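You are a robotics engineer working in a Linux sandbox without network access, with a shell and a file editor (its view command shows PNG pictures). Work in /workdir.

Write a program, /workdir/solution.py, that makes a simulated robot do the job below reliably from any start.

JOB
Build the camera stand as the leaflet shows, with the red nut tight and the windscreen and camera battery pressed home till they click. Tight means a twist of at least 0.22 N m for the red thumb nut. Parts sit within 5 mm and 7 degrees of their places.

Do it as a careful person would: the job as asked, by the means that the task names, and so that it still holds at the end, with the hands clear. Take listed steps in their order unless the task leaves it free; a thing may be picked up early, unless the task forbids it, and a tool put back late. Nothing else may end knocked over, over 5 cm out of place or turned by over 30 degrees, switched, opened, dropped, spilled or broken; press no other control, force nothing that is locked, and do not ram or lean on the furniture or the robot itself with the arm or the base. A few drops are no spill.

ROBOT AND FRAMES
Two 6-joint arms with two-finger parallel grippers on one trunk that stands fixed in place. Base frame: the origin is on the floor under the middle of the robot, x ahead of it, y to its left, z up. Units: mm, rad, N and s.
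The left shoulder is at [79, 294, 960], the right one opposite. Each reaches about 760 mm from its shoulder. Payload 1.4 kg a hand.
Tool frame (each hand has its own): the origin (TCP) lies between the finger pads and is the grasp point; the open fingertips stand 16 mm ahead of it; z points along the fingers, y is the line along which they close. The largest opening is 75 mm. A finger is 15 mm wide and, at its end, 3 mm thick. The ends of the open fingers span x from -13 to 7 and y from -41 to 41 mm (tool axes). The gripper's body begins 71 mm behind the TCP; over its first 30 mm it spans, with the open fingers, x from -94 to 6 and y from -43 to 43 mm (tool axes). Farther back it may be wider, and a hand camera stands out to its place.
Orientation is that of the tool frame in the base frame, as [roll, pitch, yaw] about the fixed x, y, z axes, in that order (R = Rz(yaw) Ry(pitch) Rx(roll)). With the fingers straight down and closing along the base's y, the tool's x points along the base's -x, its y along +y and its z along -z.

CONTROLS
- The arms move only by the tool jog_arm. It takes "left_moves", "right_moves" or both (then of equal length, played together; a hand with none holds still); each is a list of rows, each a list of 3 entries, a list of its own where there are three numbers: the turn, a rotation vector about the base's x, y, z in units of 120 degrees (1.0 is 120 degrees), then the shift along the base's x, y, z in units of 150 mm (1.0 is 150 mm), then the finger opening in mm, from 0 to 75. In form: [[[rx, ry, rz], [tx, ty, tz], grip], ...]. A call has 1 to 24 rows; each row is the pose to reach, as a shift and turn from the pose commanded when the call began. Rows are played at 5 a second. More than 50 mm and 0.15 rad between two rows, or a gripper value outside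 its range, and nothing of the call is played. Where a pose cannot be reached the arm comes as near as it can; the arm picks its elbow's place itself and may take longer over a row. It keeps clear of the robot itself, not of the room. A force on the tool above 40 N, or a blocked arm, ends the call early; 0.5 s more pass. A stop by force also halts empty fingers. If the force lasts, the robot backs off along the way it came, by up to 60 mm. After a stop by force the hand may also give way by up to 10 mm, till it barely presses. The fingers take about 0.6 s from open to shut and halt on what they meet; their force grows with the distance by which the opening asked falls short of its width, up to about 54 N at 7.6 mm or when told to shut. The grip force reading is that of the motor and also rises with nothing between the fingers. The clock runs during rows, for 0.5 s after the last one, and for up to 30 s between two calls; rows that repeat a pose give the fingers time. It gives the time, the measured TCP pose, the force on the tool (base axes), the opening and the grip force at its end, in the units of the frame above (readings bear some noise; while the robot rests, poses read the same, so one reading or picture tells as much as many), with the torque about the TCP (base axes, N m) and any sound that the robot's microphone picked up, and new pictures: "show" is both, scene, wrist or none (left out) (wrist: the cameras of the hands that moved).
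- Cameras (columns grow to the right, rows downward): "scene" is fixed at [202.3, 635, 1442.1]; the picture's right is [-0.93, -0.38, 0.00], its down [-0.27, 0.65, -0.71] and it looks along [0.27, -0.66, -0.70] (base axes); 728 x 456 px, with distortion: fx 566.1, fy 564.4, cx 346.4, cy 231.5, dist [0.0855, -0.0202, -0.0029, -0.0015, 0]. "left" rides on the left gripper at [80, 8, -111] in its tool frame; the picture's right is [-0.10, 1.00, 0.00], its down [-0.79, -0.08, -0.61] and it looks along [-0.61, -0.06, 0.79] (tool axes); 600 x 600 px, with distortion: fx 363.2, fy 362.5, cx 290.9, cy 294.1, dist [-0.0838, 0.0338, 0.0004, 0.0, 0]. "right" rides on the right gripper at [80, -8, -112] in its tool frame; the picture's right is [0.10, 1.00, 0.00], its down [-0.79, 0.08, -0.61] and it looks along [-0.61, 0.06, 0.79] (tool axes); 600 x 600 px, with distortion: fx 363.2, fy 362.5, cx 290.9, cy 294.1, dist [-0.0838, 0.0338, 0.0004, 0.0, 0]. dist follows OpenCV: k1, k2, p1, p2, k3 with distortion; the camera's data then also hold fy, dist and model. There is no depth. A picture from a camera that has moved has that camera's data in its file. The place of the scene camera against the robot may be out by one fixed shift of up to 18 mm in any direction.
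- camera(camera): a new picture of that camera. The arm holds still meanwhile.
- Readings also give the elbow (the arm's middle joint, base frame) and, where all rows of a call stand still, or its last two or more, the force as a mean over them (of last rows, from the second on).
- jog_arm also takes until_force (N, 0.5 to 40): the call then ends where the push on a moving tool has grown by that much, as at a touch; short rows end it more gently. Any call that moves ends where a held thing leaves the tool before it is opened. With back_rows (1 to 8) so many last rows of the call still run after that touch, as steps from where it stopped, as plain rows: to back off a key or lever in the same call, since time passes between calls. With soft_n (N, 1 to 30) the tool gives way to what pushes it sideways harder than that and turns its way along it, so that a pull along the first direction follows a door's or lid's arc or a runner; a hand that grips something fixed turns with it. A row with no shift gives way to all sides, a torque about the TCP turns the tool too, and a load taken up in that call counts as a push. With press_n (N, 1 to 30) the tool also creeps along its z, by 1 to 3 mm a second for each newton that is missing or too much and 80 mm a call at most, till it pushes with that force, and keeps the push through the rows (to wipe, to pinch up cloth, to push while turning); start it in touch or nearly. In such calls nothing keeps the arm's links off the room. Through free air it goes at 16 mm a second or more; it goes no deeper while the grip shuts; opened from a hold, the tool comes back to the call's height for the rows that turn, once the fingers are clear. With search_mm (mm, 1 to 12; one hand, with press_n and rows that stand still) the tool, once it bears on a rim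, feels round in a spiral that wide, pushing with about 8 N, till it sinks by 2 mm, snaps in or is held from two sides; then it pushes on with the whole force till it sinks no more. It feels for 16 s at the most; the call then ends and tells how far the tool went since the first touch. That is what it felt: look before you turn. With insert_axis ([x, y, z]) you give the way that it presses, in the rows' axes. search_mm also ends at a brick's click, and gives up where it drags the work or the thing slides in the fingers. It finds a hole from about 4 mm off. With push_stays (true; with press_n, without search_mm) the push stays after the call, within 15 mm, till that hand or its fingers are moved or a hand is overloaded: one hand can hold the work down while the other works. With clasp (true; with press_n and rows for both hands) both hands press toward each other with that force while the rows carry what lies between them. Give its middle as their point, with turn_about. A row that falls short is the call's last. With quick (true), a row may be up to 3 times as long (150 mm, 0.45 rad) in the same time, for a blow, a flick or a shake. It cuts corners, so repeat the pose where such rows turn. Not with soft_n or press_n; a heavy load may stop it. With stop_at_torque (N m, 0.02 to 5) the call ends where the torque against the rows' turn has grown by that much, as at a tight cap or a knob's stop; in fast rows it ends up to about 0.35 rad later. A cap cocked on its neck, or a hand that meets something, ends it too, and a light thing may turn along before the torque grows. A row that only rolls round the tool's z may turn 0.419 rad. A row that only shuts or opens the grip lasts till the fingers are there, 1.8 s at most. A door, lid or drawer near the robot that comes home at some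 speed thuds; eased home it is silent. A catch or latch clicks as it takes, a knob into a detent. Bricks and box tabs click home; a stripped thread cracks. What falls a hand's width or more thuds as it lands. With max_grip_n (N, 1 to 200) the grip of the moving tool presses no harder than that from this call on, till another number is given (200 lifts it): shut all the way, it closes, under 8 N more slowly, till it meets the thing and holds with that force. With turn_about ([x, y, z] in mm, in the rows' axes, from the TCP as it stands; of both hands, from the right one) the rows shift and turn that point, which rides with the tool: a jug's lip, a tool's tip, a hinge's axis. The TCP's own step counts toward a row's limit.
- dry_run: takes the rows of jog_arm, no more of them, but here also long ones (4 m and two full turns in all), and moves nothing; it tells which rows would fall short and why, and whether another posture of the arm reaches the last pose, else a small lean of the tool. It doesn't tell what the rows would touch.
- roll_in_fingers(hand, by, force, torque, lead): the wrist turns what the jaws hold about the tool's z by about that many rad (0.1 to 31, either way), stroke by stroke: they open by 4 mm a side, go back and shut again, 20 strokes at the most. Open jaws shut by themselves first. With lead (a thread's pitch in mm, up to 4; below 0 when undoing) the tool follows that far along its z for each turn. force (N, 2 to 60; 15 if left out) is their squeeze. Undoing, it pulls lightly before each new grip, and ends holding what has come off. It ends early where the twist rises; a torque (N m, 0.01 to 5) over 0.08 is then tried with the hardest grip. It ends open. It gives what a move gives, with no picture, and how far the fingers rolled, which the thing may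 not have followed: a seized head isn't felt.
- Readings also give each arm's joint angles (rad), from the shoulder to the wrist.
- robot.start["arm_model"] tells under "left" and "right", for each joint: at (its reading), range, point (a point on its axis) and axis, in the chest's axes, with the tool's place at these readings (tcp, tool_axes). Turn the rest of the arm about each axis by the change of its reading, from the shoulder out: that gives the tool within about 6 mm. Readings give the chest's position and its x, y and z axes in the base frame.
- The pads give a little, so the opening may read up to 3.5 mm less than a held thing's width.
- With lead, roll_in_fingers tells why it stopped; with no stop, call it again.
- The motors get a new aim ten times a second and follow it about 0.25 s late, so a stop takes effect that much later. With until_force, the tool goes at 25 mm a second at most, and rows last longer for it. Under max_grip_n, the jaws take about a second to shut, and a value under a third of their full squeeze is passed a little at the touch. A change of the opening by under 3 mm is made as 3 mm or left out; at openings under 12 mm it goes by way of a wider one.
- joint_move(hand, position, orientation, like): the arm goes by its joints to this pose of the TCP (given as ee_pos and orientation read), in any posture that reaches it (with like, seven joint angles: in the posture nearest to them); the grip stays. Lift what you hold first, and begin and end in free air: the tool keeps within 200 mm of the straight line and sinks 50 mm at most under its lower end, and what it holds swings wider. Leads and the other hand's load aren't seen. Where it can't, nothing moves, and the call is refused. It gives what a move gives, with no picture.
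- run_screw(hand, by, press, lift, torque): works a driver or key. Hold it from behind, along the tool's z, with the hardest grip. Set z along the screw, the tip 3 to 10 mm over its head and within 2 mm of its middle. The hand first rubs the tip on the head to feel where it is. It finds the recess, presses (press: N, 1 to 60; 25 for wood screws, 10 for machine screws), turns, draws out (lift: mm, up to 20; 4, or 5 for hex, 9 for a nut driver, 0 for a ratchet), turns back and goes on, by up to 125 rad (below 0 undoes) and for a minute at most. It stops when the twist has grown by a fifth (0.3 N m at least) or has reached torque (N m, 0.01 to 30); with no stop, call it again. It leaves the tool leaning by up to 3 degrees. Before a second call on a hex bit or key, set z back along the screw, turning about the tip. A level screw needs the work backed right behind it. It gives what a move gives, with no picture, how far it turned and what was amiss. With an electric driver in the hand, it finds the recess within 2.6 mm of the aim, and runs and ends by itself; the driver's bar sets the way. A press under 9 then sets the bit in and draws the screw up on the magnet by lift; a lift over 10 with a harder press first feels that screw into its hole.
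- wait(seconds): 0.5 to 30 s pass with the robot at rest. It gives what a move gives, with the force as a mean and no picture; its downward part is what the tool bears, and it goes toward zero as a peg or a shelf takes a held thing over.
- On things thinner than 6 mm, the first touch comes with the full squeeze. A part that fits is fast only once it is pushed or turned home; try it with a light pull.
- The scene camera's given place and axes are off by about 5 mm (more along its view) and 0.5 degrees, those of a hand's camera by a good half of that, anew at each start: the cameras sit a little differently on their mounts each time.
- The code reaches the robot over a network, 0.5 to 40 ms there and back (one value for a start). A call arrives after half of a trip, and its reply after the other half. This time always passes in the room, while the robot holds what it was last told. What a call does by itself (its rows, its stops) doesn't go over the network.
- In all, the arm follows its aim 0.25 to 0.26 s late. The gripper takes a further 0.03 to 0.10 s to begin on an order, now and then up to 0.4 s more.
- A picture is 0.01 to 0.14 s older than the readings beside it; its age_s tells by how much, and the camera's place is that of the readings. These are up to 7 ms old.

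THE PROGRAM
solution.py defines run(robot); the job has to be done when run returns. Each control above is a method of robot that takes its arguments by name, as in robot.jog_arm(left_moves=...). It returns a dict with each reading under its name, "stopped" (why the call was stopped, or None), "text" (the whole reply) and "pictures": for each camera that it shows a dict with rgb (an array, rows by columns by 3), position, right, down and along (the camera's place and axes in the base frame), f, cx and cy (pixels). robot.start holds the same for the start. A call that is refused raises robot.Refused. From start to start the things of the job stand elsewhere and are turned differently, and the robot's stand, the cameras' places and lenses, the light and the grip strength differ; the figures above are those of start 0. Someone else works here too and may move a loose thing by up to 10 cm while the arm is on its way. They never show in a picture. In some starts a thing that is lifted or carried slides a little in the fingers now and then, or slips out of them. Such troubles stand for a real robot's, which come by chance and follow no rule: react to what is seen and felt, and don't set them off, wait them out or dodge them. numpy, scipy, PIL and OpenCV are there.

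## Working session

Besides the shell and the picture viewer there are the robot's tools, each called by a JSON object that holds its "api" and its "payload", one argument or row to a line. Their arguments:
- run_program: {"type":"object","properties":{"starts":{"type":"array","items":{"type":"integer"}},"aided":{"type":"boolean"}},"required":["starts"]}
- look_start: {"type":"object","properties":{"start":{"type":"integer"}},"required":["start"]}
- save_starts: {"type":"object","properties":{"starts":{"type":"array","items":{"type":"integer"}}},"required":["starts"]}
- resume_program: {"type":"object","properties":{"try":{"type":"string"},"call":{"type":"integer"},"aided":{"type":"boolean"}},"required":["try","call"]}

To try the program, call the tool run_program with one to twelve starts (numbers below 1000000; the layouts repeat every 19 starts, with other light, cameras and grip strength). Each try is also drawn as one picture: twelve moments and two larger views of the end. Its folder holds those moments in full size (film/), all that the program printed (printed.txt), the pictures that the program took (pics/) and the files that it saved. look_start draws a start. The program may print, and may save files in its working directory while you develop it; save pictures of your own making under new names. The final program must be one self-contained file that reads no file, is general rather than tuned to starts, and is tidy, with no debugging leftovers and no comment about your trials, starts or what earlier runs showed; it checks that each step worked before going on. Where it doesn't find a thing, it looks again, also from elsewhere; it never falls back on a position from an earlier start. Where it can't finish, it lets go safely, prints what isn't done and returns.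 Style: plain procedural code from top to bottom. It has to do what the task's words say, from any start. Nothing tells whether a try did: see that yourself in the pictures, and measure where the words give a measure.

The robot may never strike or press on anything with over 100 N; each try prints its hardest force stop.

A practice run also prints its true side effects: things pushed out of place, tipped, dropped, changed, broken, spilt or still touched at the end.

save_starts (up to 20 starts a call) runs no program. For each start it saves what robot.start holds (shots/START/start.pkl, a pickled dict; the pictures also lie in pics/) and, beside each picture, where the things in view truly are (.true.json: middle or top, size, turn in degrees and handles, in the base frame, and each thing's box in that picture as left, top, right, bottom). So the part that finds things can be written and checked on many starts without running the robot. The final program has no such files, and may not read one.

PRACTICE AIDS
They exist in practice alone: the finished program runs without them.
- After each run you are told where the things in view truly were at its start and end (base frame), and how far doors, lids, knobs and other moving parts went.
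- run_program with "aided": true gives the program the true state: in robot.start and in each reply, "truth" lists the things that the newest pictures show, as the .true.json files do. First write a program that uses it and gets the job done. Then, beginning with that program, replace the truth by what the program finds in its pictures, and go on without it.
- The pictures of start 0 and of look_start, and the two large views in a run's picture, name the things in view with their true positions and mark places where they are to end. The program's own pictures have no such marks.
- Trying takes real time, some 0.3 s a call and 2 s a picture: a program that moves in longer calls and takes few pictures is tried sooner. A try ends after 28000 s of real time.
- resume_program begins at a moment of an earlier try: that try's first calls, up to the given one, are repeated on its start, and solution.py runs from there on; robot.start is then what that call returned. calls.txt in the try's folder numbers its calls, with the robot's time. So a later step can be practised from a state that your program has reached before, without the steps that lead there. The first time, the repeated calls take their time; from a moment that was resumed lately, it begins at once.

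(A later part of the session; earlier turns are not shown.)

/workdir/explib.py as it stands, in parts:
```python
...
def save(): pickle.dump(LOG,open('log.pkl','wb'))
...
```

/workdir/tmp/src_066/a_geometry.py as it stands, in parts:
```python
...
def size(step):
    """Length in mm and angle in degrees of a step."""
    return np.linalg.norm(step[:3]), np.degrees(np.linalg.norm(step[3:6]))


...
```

```bash
cd /workdir && cat src/h_finding.py
```

```text
# ---------------------------------------------------------------- finding the parts

WORK_AREA = (-200, 225, -480, 480)
LOOKOUTS = ((130, -100), (130, 130), (-110, 0), (-110, 200), (-120, -200), (40, 300), (40, -300), (-100, 380),
            (-100, -380), (170, -330))
LOW_THINGS = solid([box(-330, 330, -450, 450, 0, 70)])
HUES = {"red": (-6, 20), "orange": (-53, 15), "yellow": (-78, 13), "blue": (138, 25)}
PAST_THE_EDGE = box(-600, -186, -900, 900, -60, TABLE_TOP)
PLAIN = {"silver": 75, "white": 151}  # These are told from what lies round them, within so many pixels.
RESTING, HINTED = (3, 3, 2, 5, 5, 8), (1.5, 1.5, 2, 2, 2, 3)


def colour_map(V, colour):
    """From 1 where the picture has this colour to -1 where it has not."""
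    if colour not in V.maps:
        r, g, b = np.log((V.rgb + 4) / (V.white + 4).astype(np.float32)).transpose(2, 0, 1)
        strength, light = np.hypot(r - g, b - g), np.maximum(np.maximum(r, g), b)
        if colour in HUES:
            hue, width = HUES[colour]
            off_hue = np.abs(np.degrees(np.arctan2(b - g, r - g)) - hue)
            value = np.minimum((strength - 0.33) / 0.1, (width - off_hue) / 6)
        elif colour == "dark":
            value = np.minimum((-0.45 - light) / 0.15, np.where(covers_green(V), 1, (0.3 - strength) / 0.08))
        elif colour == "light":
            value = np.maximum((light + 0.6) / 0.12, (strength - 0.17) / 0.06)
        else:
            plate = region(V, KIT.pieces[2]) > 0
            usual = cv2.medianBlur(np.clip(80 * light * ~plate + 160, 0, 255).astype(np.uint8), PLAIN[colour])
            odd = light - (usual - 160.0) / 80
            odd = np.maximum(np.abs(odd) if colour == "silver" else odd,
                             cv2.medianBlur(np.uint8(100 * np.minimum(strength, 2)), 75) / 300)
            value = np.minimum((np.where(plate, (light + 0.95) / 3, odd) - 0.1) / 0.06, (0.25 - strength) / 0.08)
            value = np.where(covers_green(V), 1, value)
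        V.maps[colour] = np.clip(value, -1, 1).astype(np.float32)
    return V.maps[colour]


def outline(V, piece, pose):
    """The outline of a convex piece in the picture, or None."""
    corners = np.vstack([piece["low"], piece["high"]]) if "low" in piece else piece["edges"][:, 0]
    points = carry(inv(lens_pose(V)) @ pose, corners)
    points = points[points[:, 2] > 20]
    return cv2.convexHull(np.round(project(V, points)).astype(np.int32)) if len(points) > 2 else None


def region(V, piece):
    """1 where the picture shows a large fixed piece, else 0."""
    edge = np.concatenate([np.linspace(a, b, 12) for a, b in piece["edges"][:, :2]])
    image, polygon = np.zeros(V.rgb.shape[:2], np.float32), outline(V, dict(edges=edge[:, None]), np.eye(4))
    return image if polygon is None else cv2.fillConvexPoly(image, polygon, 1)


def covers_green(V):
    """Where something hides the plate's green patch, even if it has a green sheen from it."""
    inside = cv2.erode(region(V, KIT.pieces[0]), np.ones((5, 5))) > 0
    green = cv2.GaussianBlur(np.log((V.rgb[..., 1] + 4) / (V.rgb[..., 0] + 4)), (0, 0), 1)
    return inside & (green < 0.85 * np.median(np.r_[green[inside & (green > 0.5)], 0.8]))


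def unexplained(V, colour, others):
    """1 where the picture may show a part of this colour, 0 where something known stands."""
    mask = np.ones(V.rgb.shape[:2], np.float32)
    if colour not in HUES:
        plate = region(V, KIT.pieces[2])
        mask = (1 - region(V, PAST_THE_EDGE)) * (1 - region(V, LEAFLET.pieces[0])) * (1 - plate)
        mask = np.maximum(mask, cv2.erode(plate, np.ones((3, 3))) if colour in PLAIN else region(V, KIT.pieces[0]))
    known = [(p, np.eye(4)) for p in KIT.pieces[3:]]
    for piece, pose in known + [(p, body_pose(V, b)) for b in V.robot + others for p in b.shape.pieces]:
        polygon = outline(V, piece, pose) if "planes" in piece else None
        if polygon is not None:
            cv2.fillConvexPoly(mask, polygon, 0)
    return np.maximum(cv2.erode(mask, np.ones((5, 5))), colour in HUES and colour_map(V, colour) > 0.9)


def figure(V, S, pose):
    """The part as the view would show it: 1 for its colour, 2 for its patch; and where that cut-out lies."""
    eye = carry(inv(pose), lens_pose(V)[:3, 3])
    polygons = [(outline(V, p, pose), 1 if "planes" in p else 2) for p in S.pieces if p.get("colour") == S.colour
                or p.get("colour") == S.patch and (unit(eye - p["edges"][:, 0]) * p["edges"][:, 2]).sum(1).max() > 0.15]
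    if any(polygon is None for polygon, _ in polygons):
        return None, None
    x, y, width, height = cv2.boundingRect(np.vstack([polygon for polygon, _ in polygons]))
    if max(width, height) > 900:
        return None, None
    drawing = np.zeros((height, width), np.uint8)
    for polygon, value in polygons:
        cv2.fillConvexPoly(drawing, polygon - (x, y), value)
    return drawing, np.array([x, y])


def cut_out(image, corner, shape_):
    return cv2.warpAffine(image, np.c_[np.eye(2), -corner], shape_[::-1], flags=cv2.INTER_NEAREST)


def colour_match(V, S, pose, mask):
    """For the part's body and its patch, the area (mm2) of the right colour less the rest; and the whole area."""
    drawing, corner = figure(V, S, pose)
    if drawing is None:
        return 0.0, 0.0, 0.0
    weight = cut_out(mask, corner, drawing.shape) * (np.linalg.norm(
        carry(pose, S.middle) - lens_pose(V)[:3, 3]) / V.lens[0, 0]) ** 2
    return *((cut_out(colour_map(V, colour), corner, drawing.shape) * weight)[drawing == value].sum()
             for value, colour in ((1, S.colour), (2, S.patch))), weight[drawing > 0].sum()


def seeds(S, views, masks):
    """The places with most of the part's colour, each after the view that shows it best and its mask."""
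    grid = level_grid(WORK_AREA, 5, carry(S.rests[0], S.core)[2])
    flat = grid.reshape(-1, 3)
    images = [(colour_map(V, S.colour) + 0.7 + 2 * covers_green(V) * (S.colour not in HUES)) * mask
              for V, mask in zip(views, masks)]
    maps = [(sample(cv2.GaussianBlur(image, (0, 0), 9), pixels(V, flat))
             * in_sight(V, flat, [])).reshape(grid.shape[:2]) for V, image in zip(views, images)]
    total = np.sum(maps, 0) * ~within(TRAY_AREA, grid, -10) * np.where(grid[..., 0] > BOARD[1], 0.6, 1)
    for _ in range(5):
        k = np.unravel_index(total.argmax(), total.shape)
        if total[k] < 0.25:
            return
        total[np.linalg.norm(grid - grid[k], axis=2) < 45] = 0
        best = np.argmax([m[k] / np.linalg.norm(lens_pose(V)[:3, 3] - grid[k]) ** 0.3 for m, V in zip(maps, views)])
        yield views[best], masks[best], grid[k]


def guesses(S, V, mask, seed, floor=ground):
    """For each side that the part can lie on, the ways in which its outline best covers its colour near a seed."""
    evidence, level, spot, kept = colour_map(V, S.colour) * mask, float(floor(seed)), pixels(V, seed), []
    patch = np.maximum(evidence, colour_map(V, S.patch) * mask * 0.5)
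    for rest in S.rests:
        found = []
        for yaw in range(0, 360, 10):
            pose = spin(Z, yaw) @ rest
            core = carry(pose, S.core)
            drawing, corner = figure(V, S, frame(on_level(V, spot, level + core[2])[0] - core) @ pose)
            if drawing is None:
                continue
            pad = max(drawing.shape) * 2 // 3
            window = np.add(drawing.shape, 2 * pad).tolist()
            stencils = ((np.float32(drawing == 1), evidence), (np.float32(drawing == 2), patch))
            match = sum(cv2.matchTemplate(cut_out(image, corner - pad, window), stencil, cv2.TM_CCORR)
                        for stencil, image in stencils if stencil.any())
            _, score, _, shift = cv2.minMaxLoc(match)
            there = on_level(V, spot + shift - pad, level + core[2])[0]
            found.append((score, frame(there - core + (floor(there) - level) * Z) @ pose))
        best = []
        for score, pose in sorted(found, key=lambda f: -f[0]):
            if len(best) < 4 and all(differ(S, pose, T, 15, 35) for _, T in best):
                best.append((score, pose))
        kept += best
    return [pose for score, pose in kept if score > 0.4 * max(score for score, _ in kept)]


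def nearest_turn(S, pose, aim):
    """Of the poses in which the part looks as in this one, the one turned most like aim."""
    best = max((pose @ T for T in S.turns), key=lambda T: np.trace(T[:3, :3].T @ aim[:3, :3]))
    if S.round:
        D = best[:3, :3].T @ aim[:3, :3]
        best = best @ spin(Z, np.degrees(np.arctan2(D[1, 0] - D[0, 1], D[0, 0] + D[1, 1])))
    return best


def offset(S, pose, aim):
    """How many mm and degrees a part is from where it should be."""
    pose = nearest_turn(S, pose, aim)
    return np.linalg.norm(carry(pose, S.middle) - carry(aim, S.middle)), size(apart(pose, aim))[1]


def twins(S, pose):
    """The other poses in which the part's coloured body fills the same room."""
    found = [pose]
    for T in S.twins:
        if all(differ(S, pose @ T, other, 6, 25) for other in found) and carry(pose @ T, S.corners)[:, 2].min() > -15:
            found.append(pose @ T)
    return found[1:]


def jostled(S, pose, seed):
    """Some poses near to this one."""
    core = frame(carry(pose, S.core))
    steps = np.random.default_rng(seed).normal(size=(6, 6)) * [4, 4, 4, 0.1 + 0.08 * seed, 0.1 + 0.08 * seed, 0.2]
    return [nudge(core, step) @ inv(core) @ pose for step in steps]


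def differ(S, A, B, mm, degrees):
    shift, angle = offset(S, A, B)
    return shift > mm or angle > degrees


def depth_in_ground(S, pose):
    corners = carry(pose, S.corners)
    return (ground(corners, -3) - corners[:, 2]).max()


def grounded(S, pose):
    """The pose, raised if need be till no corner lies under the ground."""
    return raised(pose, np.clip(depth_in_ground(S, pose), 0, 4))


def is_borne(S, pose, others):
    """Whether a part could stay at this pose: it rests on something and cuts into nothing but a hole's walls."""
    points = carry(pose, S.skin)
    gaps = np.min([distance(F, points) for F in FIXTURES]
                  + [distance(b.shape, carry(inv(b.pose), points)) for b in others], 0)
    cuts = (points[:, 2] - ground(points, -3)).min() < -3 or gaps.min() < -3 and abs(pose[2, 2]) < 0.95
    feet = points[np.minimum(gaps, points[:, 2] - ground(points, 3)) < 3, :2].astype(np.float32)
    return not cuts and len(feet) > 0 and cv2.pointPolygonTest(cv2.convexHull(feet), carry(pose, S.core)[:2], True) > -6


def hollow_match(V, S, pose, others):
    """For a part that is open at the bottom only: from 1 if the end in view fits that to -1 if it does not."""
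    facing = unit(carry(inv(pose), lens_pose(V)[:3, 3]) - S.middle)[2]
    end = np.vstack([ring(radius, 24, 2 * S.middle[2] * (facing > 0)) for radius in range(1, 11)])
    blockers = [(b.shape, body_pose(V, b), 1) for b in [*V.robot, *others, body(KIT, np.eye(4))]]
    clear = in_sight(V, carry(pose, end), blockers)
    if abs(facing) < 0.45 or clear.mean() < 0.7:
        return 0
    light = np.log(sample(V.rgb, pixels(V, carry(pose, end[clear])))[:, 0] + 4)
    slope = np.c_[end[clear, :2], np.ones(len(light))]
    uneven = np.std(light - slope @ np.linalg.lstsq(slope, light, rcond=None)[0])
    return -np.sign(facing) * np.clip(2 * np.log(uneven / 0.105 + 1e-3), -1, 1)


def lights_show(V, S, pose, others):
    """Whether the picture has the lamp's yellow lights where a white part at this pose would hide them."""
    lamps = [b.pose for b in others if b.shape is PARTS["lamp"]]
    if S.colour != "white" or not lamps:
        return False
    lights = carry(lamps[0], LIGHTS)
    blockers = [(b.shape, body_pose(V, b), -0.25 if b.shape is PARTS["lamp"] else 3) for b in V.robot + others]
    lights = lights[in_sight(V, lights, blockers) & ~in_sight(V, lights, [(S, pose, 0)])]
    if len(lights) < 250:
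        return False
    red, _, blue = np.log(sample(V.rgb, pixels(V, lights)) + 4).T
    return np.ptp(np.quantile(red - blue, (0.15, 0.85))) > 0.12


def rate(S, pose, views, masks, others, spread=RESTING):
    """Fits a guess to the views that show it and tells how well it agrees with them."""
    used = [k for k, V in enumerate(views) if in_sight(V, carry(pose, S.skin[::20]), [
        (b.shape, body_pose(V, b), 0) for b in V.robot]).mean() > 0.3]
    b = body(S, pose, spread=spread)
    b.score, b.share, b.match, b.patch, b.area, b.seen, b.borne = -np.inf, 0, 0, 0, 0, 0, False
    if used:
        settle([copy(views[k]) for k in used], [b], (4, 3, 3, 2, 1.5, 1, 1), [body(KIT, np.eye(4)), *others])
        if any(lights_show(views[k], S, b.pose, others) for k in used):
            b.met = b.share = 0
        match, b.patch, b.area = np.sum([colour_match(views[k], S, b.pose, masks[k]) for k in used], 0)
        usual_poses = [np.eye(4)] + [S.rests[0] @ T for T in S.turns]
        usual = any(np.abs(T[2, :3] - b.pose[2, :3]).max() < 0.5 for T in usual_poses)
        sunk = np.clip(depth_in_ground(S, b.pose) - 2, 0, 6)
        b.match, b.pose = (match + b.patch) / max(b.area, 1), grounded(S, b.pose)
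        b.borne = is_borne(S, b.pose, others)
        b.score = (b.met - 0.38 * b.seen + match / (40 if S.colour in PLAIN else 12) + b.patch / 12
                   + (10 + 0.02 * b.seen) * (int(usual) + 2 * int(b.borne) - sunk))
    return b


def plausible(b):
    if distance(LEAFLET, carry(b.pose, b.shape.middle)[None])[0] < -3:
        return False
    if b.shape.colour in PLAIN:
        return (b.patch > -20 and (b.area > 300 or b.spread == HINTED)
                and (b.seen > 50 and b.share > 0.68 if b.borne else b.seen > 150 and b.share > 0.85))
    return b.seen > 30 and any(b.share > share and b.match > match
                               for share, match in ((0.55, 0.25), (0.72, -0.3), (0.88, -0.6)))


def search(job, name, views, hints, first_new=0):
    """The ways in which all the views allow the part to lie, at the hints or in the new views; the best first."""
    S, others = PARTS[name], things_as_seen(job, [], (name,))
    masks = [unexplained(V, S.colour, others) for V in views]

    def rated(poses, spread=RESTING):
        return sorted((rate(S, pose, views, masks, others, spread) for pose in poses), key=lambda b: -b.score)

    def improved(b):
        for again in range(3):
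            if b.share > 0.4 and (b.share < 0.75 or not b.borne):
                b = max(b, *rated(jostled(S, b.pose, again)), key=lambda b: b.score)
        return b

    found = rated(hints, HINTED)
    found += map(improved, found[:1])
    for seed in seeds(S, views[first_new:], masks[first_new:]):
        if any(plausible(b) and b.share > 0.72 and b.borne and (b.match > 0.1 or S.colour in PLAIN) for b in found):
            break
        first = rated(guesses(S, *seed))
        for b in map(improved, first[:3]):
            found += [b, *rated(twins(S, b.pose))]
        found += first[3:]
    found = sorted(filter(plausible, found), key=lambda b: -b.score)
    return [b for k, b in enumerate(found) if all(differ(S, b.pose, o.pose, 6, 25) for o in found[:k])]


def holder_poses(S):
    return [frame(S.holder[:3]) @ T for T in about_z(4 if len(S.turns) == 1 else 1)] if S.holder else []


def perched(job, name, V):
    """The ways in which a brightly coloured part that missed its seat may lie on top of the stand."""
    S, seat = PARTS[name], seat_of(job, name)[:3, 3]
    if S.colour not in HUES:
        return []
    mask = unexplained(V, S.colour, things_as_seen(job, [], (name,)))
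    return [pose for top in (seat, seat + S.depth * Z) for pose in guesses(S, V, mask, top, lambda _: top[2])]


def adopt(job, name, found):
    """Enters a part at its likeliest pose, along with the rival poses."""
    S, best = PARTS[name], found[0]
    job.things[name] = body(S, best.pose)
    job.things[name].rivals = ([(0, best.pose @ T) for T in either_way_up(2 * S.middle[2])] if S.hollow else
                               [(b.score, b.pose) for b in found])


def hunt(job, name, views=()):
    """Looks for a part where it was last seen and then all over the table, and makes sure from a second side."""
    if name in job.things:
        forget(job, name)
    S, views, hints, spots = PARTS[name], list(views), holder_poses(PARTS[name]), [np.r_[spot, 50] for spot in LOOKOUTS]
    at_seat = False
    if name in job.lost:
        last = carry(job.lost[name], S.middle)
        hints += [job.lost[name], raised(job.lost[name], ground(last) - carry(job.lost[name], S.corners)[:, 2].min())]
        spots = [np.r_[last[:2], min(last[2], 50)], *sorted(spots, key=lambda spot: np.linalg.norm(spot - last))]
        at_seat = is_due(job, name) and np.linalg.norm((last - carry(seat_of(job, name), S.middle))[:2]) < 40
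    if at_seat:
        hints += [raised(seat_of(job, name), height) @ spin(axis, lean) for height in np.arange(0, S.rim + 4, 5)
                  for axis, lean in ((X, 0), (X, 8), (X, -8), (Y, 8), (Y, -8))]
        spots.insert(0, carry(seat_of(job, name), S.middle))
    for spot in spots:
        job.things["unknown"] = body(LOW_THINGS, np.eye(4))
        try:
            views.append(look_at(job, square(20, 20, spot[2], spot), (300, 350, 400, 250),
                                 from_above if spot[2] <= 50 else aslant))
            if at_seat and spot is spots[0]:
                hints += perched(job, name, views[-1])
            found = search(job, name, views, hints, -1)
            for _ in range(2):
                if not found:
                    break
                adopt(job, name, found)
                core = carry(found[0].pose, S.core)
                sight = unit(lens_pose(views[-1])[:3, 3] - core)
                views.append(look_at(job, carry(found[0].pose, S.skin[::40]), (250, 300, 350),
                                     lambda back: aslant(back) + 3 * np.abs(back @ sight - 0.75), (name,)))
                found = search(job, name, views, [b.pose for b in found[:3]] + hints, -2)
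                if found and np.linalg.norm(carry(found[0].pose, S.core) - core) < 30:
                    return adopt(job, name, found)
        except Trouble as trouble:
            print(f"while looking for the {name}: {trouble}")
        finally:
            del job.things["unknown"]
        job.things.pop(name, None)
    raise Trouble(f"the {name} is not to be found")
```

```bash
cd /workdir && ls runs/066_start312 | head -30 | tr '\n' ' '; python - <<'E'
from PIL import Image
import glob
fs=[f'runs/066_start312/o{n}.jpg' for n in (102,104,106,121)]
ims=[Image.open(f) for f in fs]
print([i.size for i in ims])
W=sum(i.size[0] for i in ims);H=max(i.size[1] for i in ims)
m=Image.new('RGB',(W,H));x=0
for i in ims: m.paste(i,(x,0));x+=i.size[0]
m.thumbnail((1800,900));m.save('tmp/m.png')
E
grep -n "camera" src/b_models.py; sed -n 1,16p runs/066_start312/log.txt | cut -c1-200
```

```text
calls.txt film film.png log.txt o010.jpg o011.jpg o012.jpg o013.jpg o014.jpg o016.jpg o018.jpg o020.jpg o022.jpg o024.jpg o025.jpg o026.jpg o028.jpg o030.jpg o032.jpg o034.jpg o035.jpg o036.jpg o038.jpg o040.jpg o042.jpg o044.jpg o046.jpg o047.jpg o049.jpg o051.jpg [(260, 260), (260, 260), (260, 260), (260, 260)]
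33:    """The gripper; bare, it is as much of it as its own camera can see."""
195:    "camera": part(
207:        holder=(-90, -250, 0, 10), base="camera", seat=frame((0, 0, 39)), depth=19, slack=2, push=28, clicks=True),
[19 50s]   adopt post [104.7 175.1  94.7] up [0. 0. 1.] 0.89 -0.02 688 [420]
[19 50s]   adopt microphone [ 119.9 -270.2   45.1] up [ 0. -0.  1.] 0.90 0.69 531 [442]
[19 50s]   adopt diffuser [  29.9 -255.4   25.9] up [ 0. -0.  1.] 0.85 -0.25 500 [276]
[19 50s]   adopt nut [-128.3 -153.6   11.1] up [-0.  0.  1.] 0.98 0.92 329 [690, 573, 565]
[19 50s]   adopt arm [100.5 266.8  10.6] up [-0. -0.  1.] 0.86 0.69 1290 [1620, 1350]
[19 50s]   adopt windscreen [-148.5  -89.2   15. ] up [-1. -0.  0.] 0.98 0.79 284 [433, 431]
[19 50s]   adopt battery [-119.6 -305.5    6.9] up [-1.  -0.   0.1] 1.00 0.88 104 [205, 156, 154]
[19 50s] hunt lamp
[21 84s]   look_at v001 left [ 130. -100.   50.] kit 0.93
[21 84s]   adopt lamp [195.4 -79.8  28.6] up [ 0.5  0.9 -0. ] 0.76 0.96 945 [510]
[23 94s]   look_at v002 left [194.3 -56.6  25. ] kit 0.90
[23 94s]   adopt lamp [196.3 -79.6  27.9] up [ 0.5  0.9 -0. ] 0.79 0.95 1354 [757]
[23 94s]   adopt camera [ -39.  -177.3   51.1] up [-0.1 -0.  -1. ] 0.62 0.61 1514 [1085, 1010, 987]
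[23 94s] survey 0.84 0.90 0.82 0.79 0.88 0.82 0.79 missing []
[23 94s] STATE lamp 23
[23 94s] make_sure lamp [757] [] calls 0 changed False
```

View /workdir/tmp/m.png

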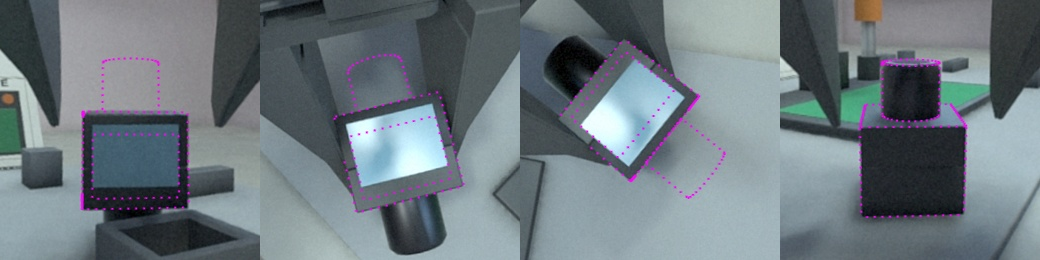

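```bash
cd /workdir && sed -n 128,208p src/b_models.py; cat sv.py | head -60
```

```text
    S.twins = [frame(S.core, R) @ frame(-S.core) for R in Rotation.create_group("O").as_matrix()
               if np.abs(np.abs(R @ sides) / sides - 1).max() < 0.15]
    vars(S).update(round=len(turns) > 8, firm=len(rests), holder=None, telltale=-X, squeeze=200, give=0, slack=0,
                   rim=more["depth"], push=8, clicks=False, hollow=False, ways=[], patch="light", play=(3.5, 5.5),
                   thin=sides.min() < 6)
    vars(S).update(more)
    return S


def lying(S, down):
    """The pose of a part that lies with this side down and its middle over the origin."""
    down = unit(np.asarray(down, float))
    T = frame(R=Rotation.align_vectors([-Z], [down])[0].as_matrix())
    return frame(-carry(T, S.middle) * [1, 1, 0] - carry(T, S.corners)[:, 2].min() * Z) @ T


def about_z(count):
    return [spin(Z, 360 * k / count) for k in range(count)]


def either_way_up(height):
    return [np.eye(4), frame(height * Z) @ spin(X, 180)]


def flat_turns(height):
    return [T @ way for way in either_way_up(height) for T in about_z(2)]


PARTS = {
    "lamp": part(
        lamp_pieces(), "dark", about_z(1), (-X, X, Y, -Y, Z),
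        [((0, 0, 84), Y, 62, 0), ((0, 0, 94), Y, 62, 0.3), ((-0.5, 23, 84), X, 23, 1), ((-0.5, -23, 84), X, 23, 1),
         ((3.1, 0, 92), X, 15.7, 0.6), ((3, 19, 84), Z, 39.5, 0.8), ((3, -19, 84), Z, 39.5, 0.8),
         ((0, 0, 45), Y, 8, 0.6), ((0, 0, 45), X, 8, 0.6), ((0, 0, 22), Y, 8, 1.2), ((0, 0, 22), X, 8, 1.2)],
        holder=(105, -180, 0, 26), base="kit", seat=frame((*LAMP_SOCKET, PLATE_TOP)), depth=26.3, ways=about_z(2)),
    "diffuser": part(
        [painted(block(1.5, 27.5, 0, 51), "white")], "white", flat_turns(51),
        [X, Y, Z] + [X + slope * axis for slope in (0.4, 1, 3) for axis in (Y, Z)],
        [((0, y, z), X, 3, 0.3 + abs(y) / 60) for y in (-17, 0, 17) for z in (42, 9)]
        + [((0, 0, z), Y, 55, 0.5) for z in (44, 25.5, 7)] + [((0, y, 25.5), Z, 51, 0.7) for y in (-18, 0, 18)],
        holder=(30, -255, 0, 16), base="lamp", seat=frame((-8.2, 0, 67)), depth=37, slack=12, squeeze=20, firm=0,
        play=(4, 8)),
    "microphone": part(
        [painted(drum(8, 0, 88), "silver"), painted(band(8, 73, 88), "dark"),
         painted(prism(ring(8, 20, 88), ring(6, 20, 90)), "silver")], "silver", about_z(24), (X, -Z),
        [((0, 0, z), Y, 16, cost) for z, cost in ((58, 0), (74, 0.3), (35, 0.3), (14, 0.8))],
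        holder=(120, -270, 0, 25), base="kit", seat=frame((*MIC_SOCKET, PLATE_TOP)), depth=26.4, patch="dark", firm=1),
    "windscreen": part(
        [painted(drum(15, 0, 38, sides=24), "orange")], "orange", about_z(24), (X, -Z, Z),
        [((0, 0, 22), Y, 30, 0), ((0, 0, 30), Y, 30, 0.5), ((0, 0, 9), Y, 30, 0.8), ((-5, 0, 19), Z, 38, 1.2)],
        base="microphone", seat=frame((0, 0, 65)), depth=23, slack=2, squeeze=8, give=6, telltale=Z, clicks=True,
        hollow=True),
    "post": part(
        [painted(block(10, 10, 0, 160.3), "silver"), painted(block(6, 6, 160.3, 173), "silver"),
         painted(drum(2.85, 173, 188, sides=12), "silver")], "silver", about_z(4), (X, -Z),
        [((0, 0, z), Y, 20, cost) for z, cost in ((95, 0), (120, 0.2), (145, 0.5), (70, 0.2), (35, 0.8))],
        holder=(105, 175, 0, 26), base="kit", seat=frame((*POST_SOCKET, PLATE_TOP)), depth=36.3, firm=1),
    "arm": part(
        arm_pieces(), "blue", about_z(1), (-Z, Z, (-0.1, 1, 0), (-0.1, -1, 0)),
        [((x, 0, 9), Y, 32, cost) for x, cost in ((-15, 0), (-33, 0.2), (3, 0.3))]
        + [((-80, 0, 9), Y, 52, 1.2), ((-25, 0, 7.3), Z, 14.6, 1)],
        base="post", seat=frame((0, 0, 160.3)), depth=28, rim=12.7, play=(7.5, 8), ways=either_way_up(14.6)),
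    "nut": part(
        [painted(drum(16.6, 8, 22), "red"), painted(drum(8.8, 0, 8, sides=16), "dark")],
        "red", about_z(24), (-Z, Z, X),
        [((0, 0, 15), X, 33, 0), ((0, 0, 13), Z, 22, 1)],
        base="post", seat=frame((0, 0, 174.8)), depth=13.2, slack=5.5, play=(8.5, 8), ways=either_way_up(30)),
    "camera": part(
        [painted(block(20, 20, 22, 58), "dark"), painted(drum(12, 0, 22), "dark"),
         mouth(square(7.4, 14.4, 58), square(5.9, 12.9, 56.5)),
         painted(mark(upright(-20, 16.3, 30.5, 54.2), -X), "light")],
        "dark", about_z(1), (-Z, Z, X, -X, Y, -Y),
        [((0, 0, 40), Y, 40, 0), ((0, 0, 40), X, 40, 0.1), ((0, 0, 48), Y, 40, 0.4), ((0, 0, 48), X, 40, 0.5),
         ((0, 0, 10), Y, 24, 1), ((0, 0, 10), X, 24, 1)],
        holder=(-90, -165, 2, 23), base="arm", seat=frame((-80, 0, -7.2)), depth=22, ways=about_z(4)),
    "battery": part(
        [painted(block(5.5, 12.5, 0, 33), "yellow")], "yellow", flat_turns(33), (X, Y, Z),
        [((x, 0, z), Y, 25, (x / 4) ** 4 + (z > 25) * 0.3) for x in (-4, -2, 0, 2, 4) for z in (22, 27)]
        + [((4, 0, 16.5), Z, 33, 0.6), ((0, 0, 24), X, 11, 0.2)],
        holder=(-90, -250, 0, 10), base="camera", seat=frame((0, 0, 39)), depth=19, slack=2, push=28, clicks=True),
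}
from lib import *
import pickle,glob,lay,time
from mont import mont
np.set_printoptions(precision=2,suppress=True,linewidth=200)
NAMES=dict(lamp='small lamp',diffuser='white diffuser',microphone='silver microphone',windscreen='orange windscreen',post='silver post',arm='blue camera arm',nut='red thumb nut',camera='black camera',battery='yellow camera battery')
def survey(s):
    f=sorted(glob.glob(f'runs/00[78]_start{s}/views.pkl'))[-1];out=[]
    for d in pickle.load(open(f,'rb')):
        V=view(d['pic'],d['hand']);V.raw=d['pic']['rgb'];V.tool,V.mount,V.doubt,V.robot=d['tool'],d['mount'],d['doubt'],[body(gripper(75,True),np.eye(4),V.hand)]
        b=body(KIT,np.eye(4));W=copy(V);W.doubt=np.eye(6)*1e-10;settle([W],[b],(1,));V.share=b.share
        if V.share<.65:
            V.doubt=np.diag([8,8,8,.03,.03,.03])**2;rng=np.random.default_rng(0);V=max((fit_kit(V,[],(14,10,7,5,3,2,1.5,1,1),rng.normal(size=6)*[6,6,6,.02,.02,.02]) for k in range(20)),key=lambda V:V.met);V.doubt=V.left
        V.white=np.median(sample(V.rgb,pixels(V,BOARD_POINTS[in_sight(V,BOARD_POINTS,[(V.robot[0].shape,V.tool,3)])])),0)
        if V.share>0.65: out.append(V)
    return out
def centre(s,n):
    t=lay.truth(s).get(NAMES[n])
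    return None if t is None else np.array(t['centre'])-[*lay.KITS[s],745]
STARTS=[0,1,2,3,4,5,6,7,8,9,11,12,13,15]
def overlay(V,items,centre,half,px=220,extra=None):
    """items: (shape,pose,colour)"""
    c=pixels(V,np.array(centre,float));hw=half*363/np.linalg.norm(lens_pose(V)[:3,3]-centre);sc=px/(2*hw)
    A=np.array([[-sc,0,px/2+sc*c[0]],[0,-sc,px/2+sc*c[1]]])
    src=(255*(V.raw[:,:,::-1]/255.)**0.7).astype(np.uint8) if extra is None else cv2.cvtColor(np.uint8(127+127*extra),cv2.COLOR_GRAY2BGR)
    im=cv2.warpAffine(src,A,(px,px),flags=cv2.INTER_CUBIC)
    for S,T,col in items:
        i=edges_in_sight(V,S,T,[(o.shape,body_pose(V,o),1) for o in V.robot])
        for u in pixels(V,carry(T,S.P[i]))@A[:,:2].T+A[:,2]: cv2.circle(im,(int(u[0]*8),int(u[1]*8)),5,col,-1,cv2.LINE_AA,3)
    return im
```

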